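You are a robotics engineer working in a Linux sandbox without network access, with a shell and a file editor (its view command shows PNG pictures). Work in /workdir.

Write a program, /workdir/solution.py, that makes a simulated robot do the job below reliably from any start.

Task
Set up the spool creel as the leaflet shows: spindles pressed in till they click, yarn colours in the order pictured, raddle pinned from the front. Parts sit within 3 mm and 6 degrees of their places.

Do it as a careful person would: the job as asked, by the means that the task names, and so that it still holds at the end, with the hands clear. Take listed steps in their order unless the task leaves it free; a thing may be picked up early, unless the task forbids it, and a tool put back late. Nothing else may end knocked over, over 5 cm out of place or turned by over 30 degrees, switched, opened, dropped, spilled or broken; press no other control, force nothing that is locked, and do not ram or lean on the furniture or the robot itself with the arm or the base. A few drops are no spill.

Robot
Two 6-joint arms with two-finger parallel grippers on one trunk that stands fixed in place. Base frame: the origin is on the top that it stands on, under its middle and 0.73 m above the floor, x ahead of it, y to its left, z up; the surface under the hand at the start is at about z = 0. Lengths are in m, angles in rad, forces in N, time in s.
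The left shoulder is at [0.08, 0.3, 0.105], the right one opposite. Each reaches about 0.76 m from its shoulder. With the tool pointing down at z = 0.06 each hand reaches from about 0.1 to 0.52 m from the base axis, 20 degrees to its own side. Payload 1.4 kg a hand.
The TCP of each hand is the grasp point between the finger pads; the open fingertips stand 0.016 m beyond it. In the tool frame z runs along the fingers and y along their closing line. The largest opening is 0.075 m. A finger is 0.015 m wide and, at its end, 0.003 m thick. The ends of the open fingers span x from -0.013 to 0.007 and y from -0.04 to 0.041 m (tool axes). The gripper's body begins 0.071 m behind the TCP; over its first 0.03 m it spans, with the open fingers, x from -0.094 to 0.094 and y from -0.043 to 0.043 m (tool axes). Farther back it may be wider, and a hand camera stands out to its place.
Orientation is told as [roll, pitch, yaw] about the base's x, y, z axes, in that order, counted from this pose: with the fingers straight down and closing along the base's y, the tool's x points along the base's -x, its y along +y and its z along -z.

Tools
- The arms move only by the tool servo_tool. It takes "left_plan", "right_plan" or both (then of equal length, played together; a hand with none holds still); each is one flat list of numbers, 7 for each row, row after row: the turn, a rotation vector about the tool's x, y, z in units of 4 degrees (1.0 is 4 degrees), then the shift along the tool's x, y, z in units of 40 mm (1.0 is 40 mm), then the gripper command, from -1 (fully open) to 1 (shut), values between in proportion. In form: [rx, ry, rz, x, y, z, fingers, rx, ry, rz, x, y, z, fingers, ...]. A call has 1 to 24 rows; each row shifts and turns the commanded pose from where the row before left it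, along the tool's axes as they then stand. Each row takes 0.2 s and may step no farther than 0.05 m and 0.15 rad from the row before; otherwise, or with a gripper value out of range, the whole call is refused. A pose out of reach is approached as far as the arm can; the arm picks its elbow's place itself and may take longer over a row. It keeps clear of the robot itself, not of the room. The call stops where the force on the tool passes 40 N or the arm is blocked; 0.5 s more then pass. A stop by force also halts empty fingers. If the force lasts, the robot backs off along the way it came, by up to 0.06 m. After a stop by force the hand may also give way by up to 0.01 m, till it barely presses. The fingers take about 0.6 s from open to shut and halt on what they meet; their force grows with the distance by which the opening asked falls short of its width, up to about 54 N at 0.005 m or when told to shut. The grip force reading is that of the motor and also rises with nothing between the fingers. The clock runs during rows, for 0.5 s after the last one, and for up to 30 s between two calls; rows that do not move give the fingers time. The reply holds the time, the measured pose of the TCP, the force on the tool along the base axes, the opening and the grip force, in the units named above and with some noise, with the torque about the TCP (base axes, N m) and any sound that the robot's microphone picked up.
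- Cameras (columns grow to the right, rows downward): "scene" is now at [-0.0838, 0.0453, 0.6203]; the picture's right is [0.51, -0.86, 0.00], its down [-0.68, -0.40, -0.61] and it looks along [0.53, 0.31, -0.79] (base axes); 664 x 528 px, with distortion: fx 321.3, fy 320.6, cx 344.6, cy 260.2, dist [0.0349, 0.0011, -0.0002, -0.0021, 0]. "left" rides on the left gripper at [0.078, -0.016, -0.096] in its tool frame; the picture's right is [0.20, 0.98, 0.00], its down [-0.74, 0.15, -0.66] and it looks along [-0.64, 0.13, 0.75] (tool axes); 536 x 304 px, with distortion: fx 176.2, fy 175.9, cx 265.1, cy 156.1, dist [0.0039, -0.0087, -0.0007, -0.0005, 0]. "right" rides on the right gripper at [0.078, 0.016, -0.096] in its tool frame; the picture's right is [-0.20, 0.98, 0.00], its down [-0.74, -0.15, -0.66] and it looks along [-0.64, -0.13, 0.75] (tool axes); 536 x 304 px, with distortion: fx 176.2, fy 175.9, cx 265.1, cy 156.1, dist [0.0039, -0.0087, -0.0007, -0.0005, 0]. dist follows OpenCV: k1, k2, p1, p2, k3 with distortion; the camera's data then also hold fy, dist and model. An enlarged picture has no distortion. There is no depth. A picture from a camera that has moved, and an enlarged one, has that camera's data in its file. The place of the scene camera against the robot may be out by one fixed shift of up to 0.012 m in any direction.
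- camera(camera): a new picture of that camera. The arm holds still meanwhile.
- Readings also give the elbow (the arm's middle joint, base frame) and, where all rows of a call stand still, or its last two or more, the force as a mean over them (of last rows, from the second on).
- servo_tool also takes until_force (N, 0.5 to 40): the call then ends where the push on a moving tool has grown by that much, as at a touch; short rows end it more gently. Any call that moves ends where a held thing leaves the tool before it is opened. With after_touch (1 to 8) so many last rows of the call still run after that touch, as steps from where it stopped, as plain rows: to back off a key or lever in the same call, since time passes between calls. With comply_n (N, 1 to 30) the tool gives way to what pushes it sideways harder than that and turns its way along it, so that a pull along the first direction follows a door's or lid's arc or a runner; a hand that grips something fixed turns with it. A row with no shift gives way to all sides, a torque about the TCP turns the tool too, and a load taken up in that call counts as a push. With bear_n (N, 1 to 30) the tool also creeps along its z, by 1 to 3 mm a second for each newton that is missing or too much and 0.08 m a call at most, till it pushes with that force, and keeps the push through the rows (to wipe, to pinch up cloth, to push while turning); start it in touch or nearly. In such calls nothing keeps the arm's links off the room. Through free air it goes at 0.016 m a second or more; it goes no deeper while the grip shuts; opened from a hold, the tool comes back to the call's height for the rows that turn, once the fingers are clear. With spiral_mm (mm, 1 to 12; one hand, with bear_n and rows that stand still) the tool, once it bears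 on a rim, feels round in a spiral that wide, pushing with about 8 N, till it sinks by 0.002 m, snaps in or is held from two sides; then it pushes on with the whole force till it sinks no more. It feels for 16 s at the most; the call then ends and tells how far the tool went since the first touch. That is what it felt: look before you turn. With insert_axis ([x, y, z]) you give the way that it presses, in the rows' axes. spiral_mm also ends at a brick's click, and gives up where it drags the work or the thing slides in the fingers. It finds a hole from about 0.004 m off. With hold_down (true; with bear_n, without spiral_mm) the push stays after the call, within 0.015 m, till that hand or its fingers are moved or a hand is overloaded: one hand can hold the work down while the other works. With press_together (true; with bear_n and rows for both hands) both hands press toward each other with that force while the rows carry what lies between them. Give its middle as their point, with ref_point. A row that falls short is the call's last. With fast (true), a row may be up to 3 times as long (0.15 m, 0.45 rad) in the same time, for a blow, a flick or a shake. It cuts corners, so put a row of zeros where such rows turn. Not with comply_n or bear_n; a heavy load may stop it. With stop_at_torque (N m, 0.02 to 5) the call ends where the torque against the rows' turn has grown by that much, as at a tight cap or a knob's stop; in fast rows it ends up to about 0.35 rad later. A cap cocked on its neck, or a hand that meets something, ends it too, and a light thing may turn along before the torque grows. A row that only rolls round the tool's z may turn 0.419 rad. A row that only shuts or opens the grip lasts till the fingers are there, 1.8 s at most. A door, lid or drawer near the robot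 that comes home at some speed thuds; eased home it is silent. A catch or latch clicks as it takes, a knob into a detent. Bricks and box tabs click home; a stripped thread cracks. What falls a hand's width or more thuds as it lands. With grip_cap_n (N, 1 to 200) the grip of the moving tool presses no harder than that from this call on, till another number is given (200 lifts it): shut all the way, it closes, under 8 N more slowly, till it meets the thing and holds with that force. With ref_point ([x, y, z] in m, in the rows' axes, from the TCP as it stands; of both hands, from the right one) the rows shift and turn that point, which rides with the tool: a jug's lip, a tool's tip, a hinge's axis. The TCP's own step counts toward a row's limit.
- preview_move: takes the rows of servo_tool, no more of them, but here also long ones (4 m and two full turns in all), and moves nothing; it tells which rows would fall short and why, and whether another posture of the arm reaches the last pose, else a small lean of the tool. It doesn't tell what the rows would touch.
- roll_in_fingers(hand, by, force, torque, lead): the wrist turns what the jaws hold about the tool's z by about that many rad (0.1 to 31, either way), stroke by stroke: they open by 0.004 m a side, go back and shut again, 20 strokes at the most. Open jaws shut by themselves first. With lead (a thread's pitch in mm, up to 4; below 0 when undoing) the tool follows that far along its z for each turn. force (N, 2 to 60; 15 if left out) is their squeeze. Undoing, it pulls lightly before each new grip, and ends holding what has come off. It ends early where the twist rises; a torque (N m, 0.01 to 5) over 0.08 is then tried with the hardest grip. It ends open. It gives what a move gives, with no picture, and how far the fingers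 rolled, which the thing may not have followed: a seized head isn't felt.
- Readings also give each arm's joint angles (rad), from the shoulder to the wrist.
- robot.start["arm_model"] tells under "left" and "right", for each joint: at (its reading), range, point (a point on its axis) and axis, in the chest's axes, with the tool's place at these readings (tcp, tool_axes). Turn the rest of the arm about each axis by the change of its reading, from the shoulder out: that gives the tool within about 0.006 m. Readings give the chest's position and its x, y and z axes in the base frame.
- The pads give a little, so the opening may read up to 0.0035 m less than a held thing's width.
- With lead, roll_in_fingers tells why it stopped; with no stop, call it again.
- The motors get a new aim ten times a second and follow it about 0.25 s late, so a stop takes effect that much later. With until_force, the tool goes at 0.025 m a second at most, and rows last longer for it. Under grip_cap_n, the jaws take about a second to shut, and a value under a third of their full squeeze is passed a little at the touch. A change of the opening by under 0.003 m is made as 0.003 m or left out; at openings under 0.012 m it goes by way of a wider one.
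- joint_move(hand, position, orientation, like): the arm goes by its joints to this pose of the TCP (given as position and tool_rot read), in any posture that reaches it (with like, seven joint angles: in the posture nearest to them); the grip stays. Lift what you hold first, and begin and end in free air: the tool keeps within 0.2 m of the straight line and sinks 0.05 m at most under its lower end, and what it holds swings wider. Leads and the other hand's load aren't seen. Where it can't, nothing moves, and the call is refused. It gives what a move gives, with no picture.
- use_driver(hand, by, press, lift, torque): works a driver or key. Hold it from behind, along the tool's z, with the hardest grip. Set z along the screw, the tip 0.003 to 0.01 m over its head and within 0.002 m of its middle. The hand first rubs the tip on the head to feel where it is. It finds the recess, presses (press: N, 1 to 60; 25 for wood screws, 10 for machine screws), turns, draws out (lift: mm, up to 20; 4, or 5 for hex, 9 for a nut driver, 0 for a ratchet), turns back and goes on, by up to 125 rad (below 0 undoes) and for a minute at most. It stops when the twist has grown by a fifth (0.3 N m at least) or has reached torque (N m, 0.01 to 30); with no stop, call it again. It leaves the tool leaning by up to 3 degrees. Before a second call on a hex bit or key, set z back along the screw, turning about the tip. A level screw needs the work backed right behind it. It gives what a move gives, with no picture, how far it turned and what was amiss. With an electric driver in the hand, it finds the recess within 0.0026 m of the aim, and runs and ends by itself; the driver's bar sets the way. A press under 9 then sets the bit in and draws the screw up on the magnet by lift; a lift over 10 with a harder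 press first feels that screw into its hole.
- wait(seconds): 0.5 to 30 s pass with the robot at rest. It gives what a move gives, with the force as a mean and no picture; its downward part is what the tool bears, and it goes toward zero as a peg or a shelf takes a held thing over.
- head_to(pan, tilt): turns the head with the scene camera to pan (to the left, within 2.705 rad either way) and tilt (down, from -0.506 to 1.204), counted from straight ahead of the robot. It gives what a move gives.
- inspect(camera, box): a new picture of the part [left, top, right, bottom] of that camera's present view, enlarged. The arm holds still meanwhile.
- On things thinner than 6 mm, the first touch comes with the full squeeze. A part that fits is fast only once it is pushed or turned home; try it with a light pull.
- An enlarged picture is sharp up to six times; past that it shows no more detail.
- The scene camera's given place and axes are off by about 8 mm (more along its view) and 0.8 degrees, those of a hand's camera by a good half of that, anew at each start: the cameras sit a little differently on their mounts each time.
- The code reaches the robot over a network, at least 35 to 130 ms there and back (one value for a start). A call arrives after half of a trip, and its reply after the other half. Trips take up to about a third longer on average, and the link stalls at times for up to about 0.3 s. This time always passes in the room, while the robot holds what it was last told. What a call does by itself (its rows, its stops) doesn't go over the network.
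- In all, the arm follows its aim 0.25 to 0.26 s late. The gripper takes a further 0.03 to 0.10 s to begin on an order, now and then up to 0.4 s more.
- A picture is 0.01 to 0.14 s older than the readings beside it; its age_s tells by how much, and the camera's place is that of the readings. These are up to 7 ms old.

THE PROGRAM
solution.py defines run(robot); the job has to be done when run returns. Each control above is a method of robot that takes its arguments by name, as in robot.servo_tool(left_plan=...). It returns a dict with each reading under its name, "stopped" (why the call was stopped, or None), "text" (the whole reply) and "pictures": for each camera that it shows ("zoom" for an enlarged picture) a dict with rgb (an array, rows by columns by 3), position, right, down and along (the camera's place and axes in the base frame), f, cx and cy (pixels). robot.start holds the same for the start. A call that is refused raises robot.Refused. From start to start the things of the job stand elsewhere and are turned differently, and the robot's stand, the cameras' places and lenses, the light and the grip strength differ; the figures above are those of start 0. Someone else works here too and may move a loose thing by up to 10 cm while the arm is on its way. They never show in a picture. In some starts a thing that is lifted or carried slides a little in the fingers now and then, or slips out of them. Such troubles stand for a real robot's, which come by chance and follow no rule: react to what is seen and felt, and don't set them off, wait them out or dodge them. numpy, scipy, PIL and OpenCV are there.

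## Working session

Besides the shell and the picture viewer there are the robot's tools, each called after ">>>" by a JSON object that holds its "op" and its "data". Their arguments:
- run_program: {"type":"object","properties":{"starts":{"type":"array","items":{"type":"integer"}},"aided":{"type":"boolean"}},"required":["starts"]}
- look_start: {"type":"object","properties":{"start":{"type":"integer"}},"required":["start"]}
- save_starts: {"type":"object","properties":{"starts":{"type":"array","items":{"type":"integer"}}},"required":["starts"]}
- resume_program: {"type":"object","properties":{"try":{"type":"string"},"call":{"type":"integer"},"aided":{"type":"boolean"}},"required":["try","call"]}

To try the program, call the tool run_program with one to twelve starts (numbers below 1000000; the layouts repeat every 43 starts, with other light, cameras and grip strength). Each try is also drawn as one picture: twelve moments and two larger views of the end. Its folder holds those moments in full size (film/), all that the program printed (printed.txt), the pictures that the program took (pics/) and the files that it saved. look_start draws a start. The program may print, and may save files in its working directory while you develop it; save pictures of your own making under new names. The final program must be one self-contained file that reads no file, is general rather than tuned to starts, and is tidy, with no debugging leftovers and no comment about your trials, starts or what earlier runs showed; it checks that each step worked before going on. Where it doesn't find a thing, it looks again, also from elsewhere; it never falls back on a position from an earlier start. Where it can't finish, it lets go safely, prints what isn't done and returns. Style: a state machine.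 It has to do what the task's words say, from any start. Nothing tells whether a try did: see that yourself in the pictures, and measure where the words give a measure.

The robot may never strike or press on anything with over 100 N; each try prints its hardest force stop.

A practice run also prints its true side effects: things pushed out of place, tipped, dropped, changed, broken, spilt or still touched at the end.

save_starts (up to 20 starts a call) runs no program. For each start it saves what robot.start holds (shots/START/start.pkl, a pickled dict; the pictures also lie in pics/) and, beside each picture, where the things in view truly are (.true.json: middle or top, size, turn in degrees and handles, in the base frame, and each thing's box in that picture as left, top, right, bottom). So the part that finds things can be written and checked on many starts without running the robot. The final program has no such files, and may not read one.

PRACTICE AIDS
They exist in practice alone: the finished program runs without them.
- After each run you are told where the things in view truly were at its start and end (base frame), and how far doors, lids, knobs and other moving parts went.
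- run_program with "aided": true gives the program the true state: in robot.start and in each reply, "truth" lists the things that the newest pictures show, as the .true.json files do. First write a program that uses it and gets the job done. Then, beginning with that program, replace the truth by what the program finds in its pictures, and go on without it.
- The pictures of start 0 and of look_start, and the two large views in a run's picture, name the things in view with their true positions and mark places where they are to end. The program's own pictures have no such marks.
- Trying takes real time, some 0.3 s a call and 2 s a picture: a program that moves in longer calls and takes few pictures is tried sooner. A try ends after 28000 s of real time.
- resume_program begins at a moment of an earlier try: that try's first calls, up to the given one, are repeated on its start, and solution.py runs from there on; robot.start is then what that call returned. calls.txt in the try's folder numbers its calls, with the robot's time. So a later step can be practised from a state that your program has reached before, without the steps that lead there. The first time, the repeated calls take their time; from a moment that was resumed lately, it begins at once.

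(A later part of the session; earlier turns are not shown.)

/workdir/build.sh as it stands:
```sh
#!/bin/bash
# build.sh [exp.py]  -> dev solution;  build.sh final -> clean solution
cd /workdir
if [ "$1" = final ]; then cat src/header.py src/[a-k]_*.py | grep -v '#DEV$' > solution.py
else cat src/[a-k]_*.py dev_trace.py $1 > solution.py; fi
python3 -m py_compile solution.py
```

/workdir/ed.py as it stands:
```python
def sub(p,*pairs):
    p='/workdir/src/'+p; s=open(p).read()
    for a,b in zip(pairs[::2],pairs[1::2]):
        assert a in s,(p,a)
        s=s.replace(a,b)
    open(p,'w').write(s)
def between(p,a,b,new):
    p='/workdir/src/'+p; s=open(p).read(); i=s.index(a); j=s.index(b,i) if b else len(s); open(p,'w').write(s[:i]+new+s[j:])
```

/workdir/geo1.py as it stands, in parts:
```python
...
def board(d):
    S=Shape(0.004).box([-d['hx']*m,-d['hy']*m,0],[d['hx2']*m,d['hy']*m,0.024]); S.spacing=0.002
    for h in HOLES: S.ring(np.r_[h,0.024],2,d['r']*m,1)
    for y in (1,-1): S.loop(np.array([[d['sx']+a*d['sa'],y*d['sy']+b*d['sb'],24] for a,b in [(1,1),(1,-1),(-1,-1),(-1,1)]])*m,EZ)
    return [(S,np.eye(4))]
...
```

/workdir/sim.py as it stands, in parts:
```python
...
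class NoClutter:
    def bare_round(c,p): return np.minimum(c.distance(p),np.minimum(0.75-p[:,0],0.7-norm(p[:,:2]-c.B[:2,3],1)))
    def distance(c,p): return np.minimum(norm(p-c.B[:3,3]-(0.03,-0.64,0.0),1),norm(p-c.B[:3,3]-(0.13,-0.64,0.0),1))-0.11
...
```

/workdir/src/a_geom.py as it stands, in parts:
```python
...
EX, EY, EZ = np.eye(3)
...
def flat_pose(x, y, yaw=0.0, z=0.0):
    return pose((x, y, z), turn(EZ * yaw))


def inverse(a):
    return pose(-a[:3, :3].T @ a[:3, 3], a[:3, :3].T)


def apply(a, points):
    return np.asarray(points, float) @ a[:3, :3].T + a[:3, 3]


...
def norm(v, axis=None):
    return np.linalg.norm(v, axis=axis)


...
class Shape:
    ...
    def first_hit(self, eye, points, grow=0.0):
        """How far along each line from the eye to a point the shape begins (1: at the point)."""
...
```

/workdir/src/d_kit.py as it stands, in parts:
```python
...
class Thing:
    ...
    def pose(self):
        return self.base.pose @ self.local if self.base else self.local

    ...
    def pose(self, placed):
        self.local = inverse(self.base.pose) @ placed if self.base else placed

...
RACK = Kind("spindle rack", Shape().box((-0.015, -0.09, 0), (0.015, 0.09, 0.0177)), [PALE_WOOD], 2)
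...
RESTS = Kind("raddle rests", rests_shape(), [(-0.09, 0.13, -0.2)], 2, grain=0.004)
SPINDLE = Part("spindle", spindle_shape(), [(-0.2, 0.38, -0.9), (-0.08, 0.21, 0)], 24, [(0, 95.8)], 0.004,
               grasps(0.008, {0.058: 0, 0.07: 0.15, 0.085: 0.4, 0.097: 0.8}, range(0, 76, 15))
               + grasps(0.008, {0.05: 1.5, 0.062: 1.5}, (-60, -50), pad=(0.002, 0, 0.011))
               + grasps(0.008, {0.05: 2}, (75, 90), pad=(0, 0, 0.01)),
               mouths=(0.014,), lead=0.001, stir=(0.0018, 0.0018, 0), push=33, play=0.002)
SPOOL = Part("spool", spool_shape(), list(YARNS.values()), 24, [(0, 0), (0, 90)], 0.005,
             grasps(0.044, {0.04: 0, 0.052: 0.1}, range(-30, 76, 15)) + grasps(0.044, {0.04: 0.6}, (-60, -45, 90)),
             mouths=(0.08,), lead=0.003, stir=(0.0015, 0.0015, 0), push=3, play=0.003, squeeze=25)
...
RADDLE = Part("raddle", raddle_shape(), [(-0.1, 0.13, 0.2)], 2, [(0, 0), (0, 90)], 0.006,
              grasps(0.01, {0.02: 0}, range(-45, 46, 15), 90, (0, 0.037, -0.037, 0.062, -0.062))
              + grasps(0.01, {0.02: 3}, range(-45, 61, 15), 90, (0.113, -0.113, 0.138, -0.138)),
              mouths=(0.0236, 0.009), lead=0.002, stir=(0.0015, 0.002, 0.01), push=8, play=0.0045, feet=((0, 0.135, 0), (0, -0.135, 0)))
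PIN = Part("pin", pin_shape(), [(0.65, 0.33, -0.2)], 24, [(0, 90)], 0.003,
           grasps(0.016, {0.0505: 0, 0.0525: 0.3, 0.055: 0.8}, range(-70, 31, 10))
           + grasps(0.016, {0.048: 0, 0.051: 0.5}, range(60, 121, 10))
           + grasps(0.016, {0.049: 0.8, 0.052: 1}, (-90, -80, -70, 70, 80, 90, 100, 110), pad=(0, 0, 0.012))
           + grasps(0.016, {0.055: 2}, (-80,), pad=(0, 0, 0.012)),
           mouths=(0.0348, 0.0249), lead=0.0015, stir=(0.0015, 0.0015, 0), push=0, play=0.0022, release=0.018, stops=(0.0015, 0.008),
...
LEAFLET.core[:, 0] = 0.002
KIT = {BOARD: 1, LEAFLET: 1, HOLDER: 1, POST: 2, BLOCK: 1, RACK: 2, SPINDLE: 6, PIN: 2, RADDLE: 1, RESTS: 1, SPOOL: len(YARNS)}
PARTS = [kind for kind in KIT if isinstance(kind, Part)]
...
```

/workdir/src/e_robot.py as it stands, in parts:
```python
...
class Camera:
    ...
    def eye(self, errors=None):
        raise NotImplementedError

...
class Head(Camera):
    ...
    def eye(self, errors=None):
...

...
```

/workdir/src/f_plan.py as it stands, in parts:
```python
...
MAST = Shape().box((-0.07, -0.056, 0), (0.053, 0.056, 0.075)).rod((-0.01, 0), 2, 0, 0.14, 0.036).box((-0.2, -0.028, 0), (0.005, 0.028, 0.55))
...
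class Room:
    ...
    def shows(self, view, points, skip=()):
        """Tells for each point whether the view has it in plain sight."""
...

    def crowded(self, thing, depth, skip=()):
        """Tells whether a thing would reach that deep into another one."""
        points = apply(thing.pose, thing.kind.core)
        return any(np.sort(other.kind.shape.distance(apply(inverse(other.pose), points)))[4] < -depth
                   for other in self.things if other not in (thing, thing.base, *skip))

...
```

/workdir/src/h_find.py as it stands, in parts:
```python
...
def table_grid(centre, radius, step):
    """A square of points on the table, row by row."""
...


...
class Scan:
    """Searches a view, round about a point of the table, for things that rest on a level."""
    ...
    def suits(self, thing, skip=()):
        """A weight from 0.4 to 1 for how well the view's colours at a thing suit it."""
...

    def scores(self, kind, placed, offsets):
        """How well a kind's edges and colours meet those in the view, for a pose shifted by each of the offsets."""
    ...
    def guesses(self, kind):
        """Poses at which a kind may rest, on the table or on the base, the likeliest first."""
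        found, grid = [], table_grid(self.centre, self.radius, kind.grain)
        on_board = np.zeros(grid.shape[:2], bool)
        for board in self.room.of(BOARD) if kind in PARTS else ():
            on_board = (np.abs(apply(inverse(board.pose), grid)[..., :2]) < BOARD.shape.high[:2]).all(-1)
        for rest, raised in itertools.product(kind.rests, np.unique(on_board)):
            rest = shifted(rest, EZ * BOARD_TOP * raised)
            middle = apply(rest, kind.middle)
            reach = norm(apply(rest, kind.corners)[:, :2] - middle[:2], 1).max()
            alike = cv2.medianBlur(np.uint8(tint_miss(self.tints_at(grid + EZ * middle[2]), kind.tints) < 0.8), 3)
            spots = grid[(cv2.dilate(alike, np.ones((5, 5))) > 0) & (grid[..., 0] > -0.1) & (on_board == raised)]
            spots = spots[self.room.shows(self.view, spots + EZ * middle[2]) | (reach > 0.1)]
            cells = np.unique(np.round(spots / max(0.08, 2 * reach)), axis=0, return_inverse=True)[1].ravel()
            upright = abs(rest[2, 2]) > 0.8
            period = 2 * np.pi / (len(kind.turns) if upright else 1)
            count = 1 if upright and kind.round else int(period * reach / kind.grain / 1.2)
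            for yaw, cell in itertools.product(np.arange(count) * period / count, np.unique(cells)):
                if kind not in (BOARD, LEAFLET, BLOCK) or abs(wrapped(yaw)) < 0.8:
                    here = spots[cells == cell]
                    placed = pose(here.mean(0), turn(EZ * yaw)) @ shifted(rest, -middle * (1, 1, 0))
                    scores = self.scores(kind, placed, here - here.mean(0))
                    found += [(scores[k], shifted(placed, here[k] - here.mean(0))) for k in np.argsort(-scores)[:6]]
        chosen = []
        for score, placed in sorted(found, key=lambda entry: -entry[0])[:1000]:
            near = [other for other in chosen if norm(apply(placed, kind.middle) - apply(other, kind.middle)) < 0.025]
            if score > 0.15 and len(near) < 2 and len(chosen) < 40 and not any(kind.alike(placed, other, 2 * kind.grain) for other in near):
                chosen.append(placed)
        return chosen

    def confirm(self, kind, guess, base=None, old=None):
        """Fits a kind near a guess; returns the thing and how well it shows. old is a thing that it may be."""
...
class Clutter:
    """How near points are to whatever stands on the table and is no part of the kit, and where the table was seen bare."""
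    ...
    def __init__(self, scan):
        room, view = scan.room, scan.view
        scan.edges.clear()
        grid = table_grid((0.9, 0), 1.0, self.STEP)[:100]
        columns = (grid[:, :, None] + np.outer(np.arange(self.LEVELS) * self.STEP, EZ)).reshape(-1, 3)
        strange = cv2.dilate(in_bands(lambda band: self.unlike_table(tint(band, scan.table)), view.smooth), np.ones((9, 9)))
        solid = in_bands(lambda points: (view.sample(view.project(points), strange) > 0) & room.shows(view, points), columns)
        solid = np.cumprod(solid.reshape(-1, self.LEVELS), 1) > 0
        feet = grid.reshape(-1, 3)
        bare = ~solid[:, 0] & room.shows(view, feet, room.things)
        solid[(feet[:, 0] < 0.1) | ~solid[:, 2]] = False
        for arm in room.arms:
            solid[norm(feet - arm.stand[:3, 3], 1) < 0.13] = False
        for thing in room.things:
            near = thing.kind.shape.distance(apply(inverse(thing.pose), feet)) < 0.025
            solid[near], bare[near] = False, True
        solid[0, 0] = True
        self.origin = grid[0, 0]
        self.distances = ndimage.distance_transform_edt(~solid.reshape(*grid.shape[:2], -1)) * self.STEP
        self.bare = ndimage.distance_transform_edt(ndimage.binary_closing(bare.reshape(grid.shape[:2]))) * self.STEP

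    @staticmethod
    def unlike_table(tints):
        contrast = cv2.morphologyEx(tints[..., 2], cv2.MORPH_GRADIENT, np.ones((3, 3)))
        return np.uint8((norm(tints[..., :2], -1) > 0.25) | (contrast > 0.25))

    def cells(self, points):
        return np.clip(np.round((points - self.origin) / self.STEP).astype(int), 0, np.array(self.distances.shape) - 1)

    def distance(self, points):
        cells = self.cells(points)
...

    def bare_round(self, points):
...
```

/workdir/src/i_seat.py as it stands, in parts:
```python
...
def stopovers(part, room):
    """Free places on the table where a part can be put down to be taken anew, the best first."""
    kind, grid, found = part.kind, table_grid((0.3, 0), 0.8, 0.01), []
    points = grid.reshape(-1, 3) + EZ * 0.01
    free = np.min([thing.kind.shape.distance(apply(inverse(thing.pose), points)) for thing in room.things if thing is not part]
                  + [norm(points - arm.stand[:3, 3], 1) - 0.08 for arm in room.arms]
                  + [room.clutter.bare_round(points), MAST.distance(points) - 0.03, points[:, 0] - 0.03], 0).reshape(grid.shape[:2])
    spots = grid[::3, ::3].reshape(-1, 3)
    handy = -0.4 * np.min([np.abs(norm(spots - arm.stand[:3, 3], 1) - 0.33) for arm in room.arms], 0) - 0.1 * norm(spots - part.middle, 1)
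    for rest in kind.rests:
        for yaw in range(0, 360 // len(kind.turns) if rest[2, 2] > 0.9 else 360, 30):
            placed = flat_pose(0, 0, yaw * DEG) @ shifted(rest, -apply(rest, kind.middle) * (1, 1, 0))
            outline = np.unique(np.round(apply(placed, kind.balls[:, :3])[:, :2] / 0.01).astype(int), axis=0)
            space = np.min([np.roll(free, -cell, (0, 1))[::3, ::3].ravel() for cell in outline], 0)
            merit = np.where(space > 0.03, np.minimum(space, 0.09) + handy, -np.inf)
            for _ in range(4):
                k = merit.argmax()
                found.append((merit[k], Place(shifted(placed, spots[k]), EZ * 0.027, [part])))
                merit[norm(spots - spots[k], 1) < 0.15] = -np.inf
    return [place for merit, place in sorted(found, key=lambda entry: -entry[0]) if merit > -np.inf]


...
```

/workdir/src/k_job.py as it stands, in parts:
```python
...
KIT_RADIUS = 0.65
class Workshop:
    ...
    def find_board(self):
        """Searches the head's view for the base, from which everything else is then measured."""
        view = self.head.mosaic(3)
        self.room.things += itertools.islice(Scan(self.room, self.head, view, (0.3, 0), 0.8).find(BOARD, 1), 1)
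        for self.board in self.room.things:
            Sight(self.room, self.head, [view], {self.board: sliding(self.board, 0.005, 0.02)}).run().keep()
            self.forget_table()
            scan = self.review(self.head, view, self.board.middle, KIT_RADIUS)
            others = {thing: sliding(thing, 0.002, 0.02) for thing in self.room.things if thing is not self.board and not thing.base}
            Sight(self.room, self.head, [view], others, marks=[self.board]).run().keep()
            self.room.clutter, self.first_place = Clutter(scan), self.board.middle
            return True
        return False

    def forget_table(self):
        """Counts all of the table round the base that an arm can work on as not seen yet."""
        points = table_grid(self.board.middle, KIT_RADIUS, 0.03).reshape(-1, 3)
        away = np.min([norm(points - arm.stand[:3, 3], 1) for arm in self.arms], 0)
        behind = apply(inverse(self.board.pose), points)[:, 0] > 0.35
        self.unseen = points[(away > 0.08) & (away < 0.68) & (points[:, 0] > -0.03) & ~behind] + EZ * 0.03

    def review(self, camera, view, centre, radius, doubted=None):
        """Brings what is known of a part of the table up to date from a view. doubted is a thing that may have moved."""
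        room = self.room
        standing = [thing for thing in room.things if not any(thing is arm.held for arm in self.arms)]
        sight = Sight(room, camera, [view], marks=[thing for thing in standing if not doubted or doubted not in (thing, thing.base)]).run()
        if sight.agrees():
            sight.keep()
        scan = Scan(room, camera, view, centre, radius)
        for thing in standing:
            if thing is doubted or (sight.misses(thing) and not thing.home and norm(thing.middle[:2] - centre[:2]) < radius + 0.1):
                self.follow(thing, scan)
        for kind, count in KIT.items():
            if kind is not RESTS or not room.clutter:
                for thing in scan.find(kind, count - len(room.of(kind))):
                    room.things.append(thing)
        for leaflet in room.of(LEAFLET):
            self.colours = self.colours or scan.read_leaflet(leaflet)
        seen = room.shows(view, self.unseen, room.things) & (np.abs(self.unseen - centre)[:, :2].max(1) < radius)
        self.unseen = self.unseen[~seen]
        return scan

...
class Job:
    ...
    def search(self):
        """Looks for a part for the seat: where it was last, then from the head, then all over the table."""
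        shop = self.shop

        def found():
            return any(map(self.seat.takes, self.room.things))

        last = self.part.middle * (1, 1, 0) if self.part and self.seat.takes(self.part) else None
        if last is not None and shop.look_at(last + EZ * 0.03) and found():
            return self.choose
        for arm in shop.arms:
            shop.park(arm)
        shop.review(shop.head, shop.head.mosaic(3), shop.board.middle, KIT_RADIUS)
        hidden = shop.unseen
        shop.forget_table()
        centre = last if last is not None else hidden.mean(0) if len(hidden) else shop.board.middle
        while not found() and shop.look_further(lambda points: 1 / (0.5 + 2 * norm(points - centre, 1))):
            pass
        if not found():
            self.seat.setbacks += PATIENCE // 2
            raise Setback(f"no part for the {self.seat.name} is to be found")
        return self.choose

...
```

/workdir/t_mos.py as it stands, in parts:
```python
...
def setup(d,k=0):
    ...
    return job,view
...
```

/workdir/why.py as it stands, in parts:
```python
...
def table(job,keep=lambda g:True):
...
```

```bash
cd /workdir; cat > /tmp/d1.py <<'E'
import sys
sys.argv=['x','-v']
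__name__='m'
exec(open('/workdir/t_mos.py').read())
job,view=setup('043_start57'); w=job.shop; w.head.mosaic=lambda n: view
K=dict(KIT)
for k in (RACK,SPINDLE,PIN,RADDLE,RESTS,SPOOL): del KIT[k]
w.find_board()
sc=Scan(w.room,w.head,view,w.board.middle,KIT_RADIUS); B=w.board.pose@flat_pose(.055,-.3)
g=sc.guesses(RACK); print(len(g),B[:3,3],[ (x[:2,3]*1000).round() for x in g[:40] if norm(x[:3,3]-B[:3,3])<0.06])
grid=table_grid(B[:3,3],0.01,0.005).reshape(-1,3)
S=sc.scores(RACK,B,grid-B[:3,3]); print('score',S.max(),grid[S.argmax()], w.room.shows(view,grid+EZ*.009).mean())
th,r=sc.confirm(RACK,B); print('confirm',r,th.pose[:3,3],sc.suits(th), w.room.crowded(th,0.002))
for x in g[:40]:
    if norm(x[:3,3]-B[:3,3])<0.06: th,r=sc.confirm(RACK,x); print(r,th.pose[:3,3])
print([round(float(sc.scores(RACK,x,np.zeros((1,3)))[0]),2) for x in g])
E
python3 /tmp/d1.py
```

```text
FOUND base 0.96 [323. 353.  12.] yaw 0  
FOUND leaflet 0.82 [606. 264. 125.] yaw -5  
FOUND post holder 0.98 [257.  95.   9.] yaw 0  
   found? post 0.10 [253.  66.  45.] yaw 1  in post holder
FOUND post 0.88 [324. 106.  43.] yaw 35  
FOUND post 0.87 [327.  17.  43.] yaw 147  
FOUND pin block 1.05 [265. -28.  20.] yaw 0  
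leaflet ['blue', 'orange', 'cream', 'green', 'yellow', 'red'] [0.68 0.78 0.27 0.22 0.39 0.37]
40 [0.38 0.05 0.  ] []
score 0.23380476880073547 [0.38 0.05 0.  ] 1.0
confirm 1.0118978639391107 [0.38 0.05 0.  ] 0.8137931034482759 False
[0.37, 0.35, 0.26, 0.26, 0.3, 0.3, 0.29, 0.29, 0.29, 0.29, 0.29, 0.28, 0.28, 0.28, 0.14, 0.14, 0.13, 0.13, 0.28, 0.27, 0.26, 0.25, 0.13, 0.25, 0.24, 0.24, 0.12, 0.23, 0.23, 0.22, 0.23, 0.23, 0.23, 0.23, 0.22, 0.19, 0.21, 0.22, 0.21, 0.24]
```

```bash
cd /workdir; cat >> /tmp/d1.py <<'E'
print([tuple((x[:2,3]*1000).round().astype(int).tolist()) for x in g])
E
python3 /tmp/d1.py | tail -1
```

```text
[(447, 53), (447, 43), (817, 613), (807, 608), (857, 628), (492, 298), (842, 623), (882, 638), (787, 598), (772, 593), (-23, 173), (497, 373), (492, 298), (492, 348), (972, 38), (957, 38), (942, 38), (922, 38), (-23, 163), (-23, 113), (497, 388), (457, 68), (812, 43), (-23, 398), (-23, 413), (-23, 428), (787, 43), (497, 223), (487, 338), (522, 363), (-23, 213), (492, 273), (492, 273), (497, 323), (947, 663), (497, 218), (-23, 223), (497, 408), (897, 643), (447, 138)]
```

```bash
cd /workdir; PYTHONPATH=. python3 - <<'E'
from ed import *
sub('d_kit.py','RACK: 2, SPINDLE: 6, PIN: 2, RADDLE: 1, RESTS: 1,','RACK: 2, RADDLE: 1, SPINDLE: 6, PIN: 2, RESTS: 1,')
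sub('h_find.py','''        on_board = np.zeros(grid.shape[:2], bool)
''','''        on_board, in_reach = np.zeros(grid.shape[:2], bool), (self.room.arm_distance(grid) < 0.76) & (grid[..., 0] > -0.03)
''','& (grid[..., 0] > -0.1) & (on_board','& in_reach & (on_board')
sub('f_plan.py','''    def crowded(self''','''    def arm_distance(self, points):
        """Distance of points from the nearer arm's foot."""
        return np.min([norm(points - arm.stand[:3, 3], -1) for arm in self.arms], 0)

    def crowded(self''')
sub('k_job.py','away = np.min([norm(points - arm.stand[:3, 3], 1) for arm in self.arms], 0)','away = self.room.arm_distance(points)')
sub('h_find.py','''        solid[(feet[:, 0] < 0.1) | ~solid[:, 2]] = False
        for arm in room.arms:
            solid[norm(feet - arm.stand[:3, 3], 1) < 0.13] = False
''','''        solid[(feet[:, 0] < 0.1) | ~solid[:, 2] | (room.arm_distance(feet) < 0.13)] = False
''')
sub('i_seat.py','''                  + [norm(points - arm.stand[:3, 3], 1) - 0.08 for arm in room.arms]
                  + [room.clutter.bare_round(points), MAST.distance(points) - 0.03, points[:, 0] - 0.03], 0).reshape(grid.shape[:2])
''','''                  + [room.arm_distance(points) - 0.08, room.clutter.bare_round(points), MAST.distance(points) - 0.03, points[:, 0] - 0.03],
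                  0).reshape(grid.shape[:2])
''')
E
./build.sh; python3 t_mos.py -p 043_start57 043_start52 046_start98 & python3 t_mos.py -p 047_start78 043_start60 047_start86; wait; python3 -c "
import cv2,numpy as np
cv2.imwrite('view/a.png',np.vstack([np.hstack([cv2.imread('view/c_%d.png'%s) for s in r]) for r in ((57,52),(98,78),(60,86))]))"
```

```text
047_start78 42s  | missing raddle rests, cream spool, yellow spool
043_start57 47s  | missing spindle rack, spindle, spindle, spindle
043_start60 45s FALSE orange spool [154 384  34] | missing raddle rests, orange spool
043_start52 40s  | missing raddle rests
047_start86 40s  | missing orange spool, green spool, pink spool
046_start98 40s  | missing 
```

View /workdir/view/a.png

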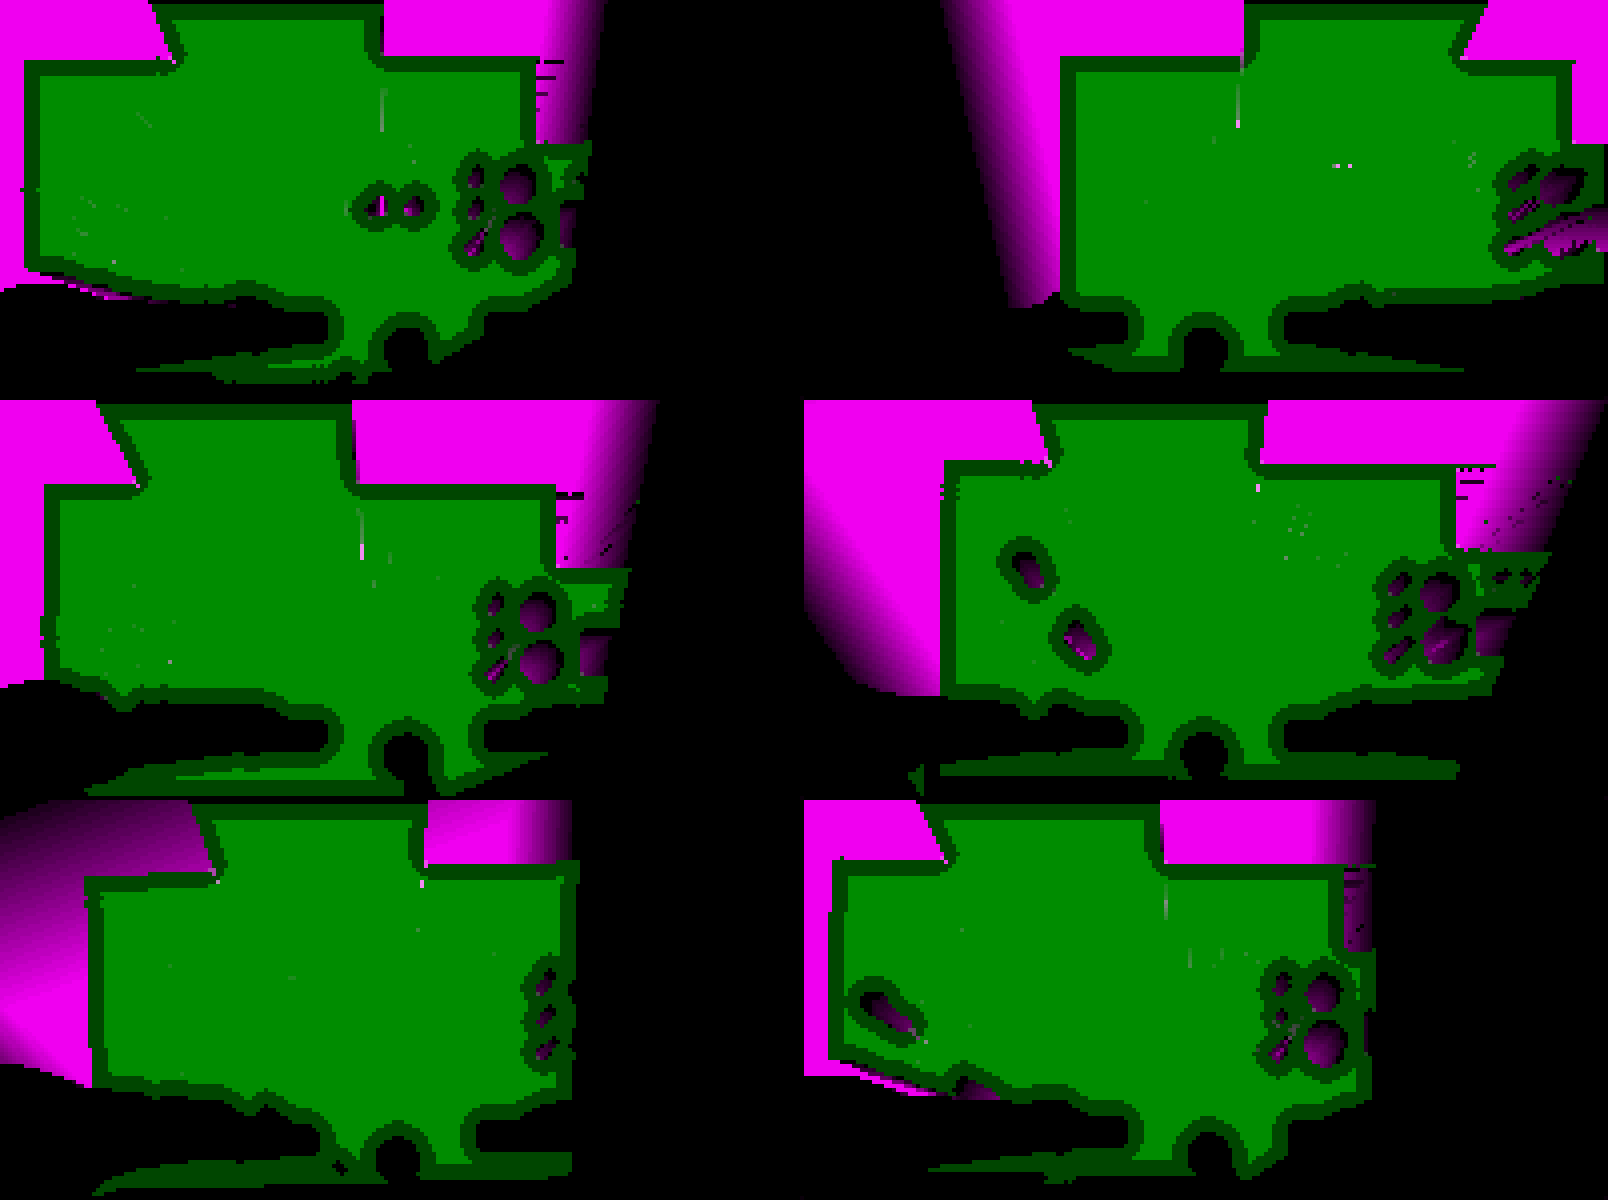

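```bash
cd /workdir; sed -n '/def first_hit/,/^    def /p' src/a_geom.py; PYTHONPATH=. python3 - <<'E'
from ed import *
between('h_find.py','        solid[(feet[:, 0] < 0.1)','    @staticmethod\n    def unlike_table','''        solid[(feet[:, 0] < 0.1) | ~solid[:, 2] | (room.arm_distance(feet) < 0.13)] = False
        for thing in room.things:
            bare[thing.kind.shape.distance(apply(inverse(thing.pose), feet)) < 0.025] = True
        self.origin, self.eye, self.solid = grid[0, 0], view.eye[:3, 3], solid.reshape(*grid.shape[:2], -1)
        self.bare = ndimage.distance_transform_edt(ndimage.binary_closing(bare.reshape(grid.shape[:2]))) * self.STEP
        self.leave_out(room.things)

    def leave_out(self, things):
        """Takes out what is in line with known things, as seen from the head."""
        cells = np.argwhere(self.solid)
        for thing in things:
            back = inverse(thing.pose)
            in_line = thing.kind.shape.first_hit(apply(back, self.eye), apply(back, self.origin + cells * self.STEP), 0.015) < 2
            self.solid[tuple(cells[in_line].T)] = False
        self.solid[0, 0] = True
        self.distances = ndimage.distance_transform_edt(~self.solid) * self.STEP

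''')
sub('k_job.py','''            self.room.clutter, self.first_place = Clutter(scan), self.board.middle
''','''            self.room.clutter, self.first_place = Clutter(scan), self.board.middle
            self.unseen = np.vstack([self.unseen, table[self.room.clutter.distance(table - EZ * 0.02) < 0.015]])
''','''            self.forget_table()
            scan = self.review''','''            table = self.unseen = self.worktop()
            scan = self.review''',
'''    def forget_table(self):
        """Counts all of the table round the base that an arm can work on as not seen yet."""
''','''    def worktop(self):
        """Points just over all of the table round the base that an arm can work on."""
''','        self.unseen = points[(away > 0.08)','        return points[(away > 0.08)',
'''        hidden = shop.unseen
        shop.forget_table()
''','''        hidden, shop.unseen = shop.unseen, shop.worktop()
''','''                    room.things.append(thing)
''','''                    room.things.append(thing)
                    if room.clutter:
                        room.clutter.leave_out([thing])
''')
E
sed -i 's/    def bare_round(c,p)/    def leave_out(c,t): pass\n    def bare_round(c,p)/' sim.py
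./build.sh; python3 t_mos.py -p 043_start57  & python3 t_mos.py -p 047_start78; wait; python3 -c "
import cv2,numpy as np
cv2.imwrite('view/a.png',np.hstack([cv2.imread('view/c_%d.png'%s) for s in (57,78)]))"
```

```text
    def first_hit(self, eye, points, grow=0.0):
        """How far along each line from the eye to a point the shape begins (1: at the point)."""
        way = points - eye
        way = np.where(np.abs(way) < 1e-9, 1e-9, way)
        best = np.full(len(points), np.inf)
        for centre, half in self.boxes:
            a, b = (centre - half - grow - eye) / way, (centre + half + grow - eye) / way
            near, far = np.minimum(a, b).max(1), np.maximum(a, b).min(1)
            best = np.where((near < far) & (far > 0), np.minimum(best, near), best)
        for centre, axis, radius, half in self.rods:
            flat = [i for i in range(3) if i != axis]
            start, d = (eye - centre)[flat], way[:, flat]
            square, middle = (d * d).sum(1), -(d @ start)
            root = middle ** 2 - square * (start @ start - (radius + grow) ** 2)
            reach = np.sqrt(np.maximum(root, 0))
            a, b = ((centre[axis] + s * (half + grow) - eye[axis]) / way[:, axis] for s in (-1, 1))
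            near = np.maximum((middle - reach) / square, np.minimum(a, b))
            far = np.minimum((middle + reach) / square, np.maximum(a, b))
            best = np.where((root > 0) & (near < far) & (far > 0), np.minimum(best, near), best)
        return best

    def distance(self, points):
047_start78 40s  | missing raddle rests, cream spool, yellow spool
043_start57 44s  | missing spindle rack, spindle, spindle, spindle
```

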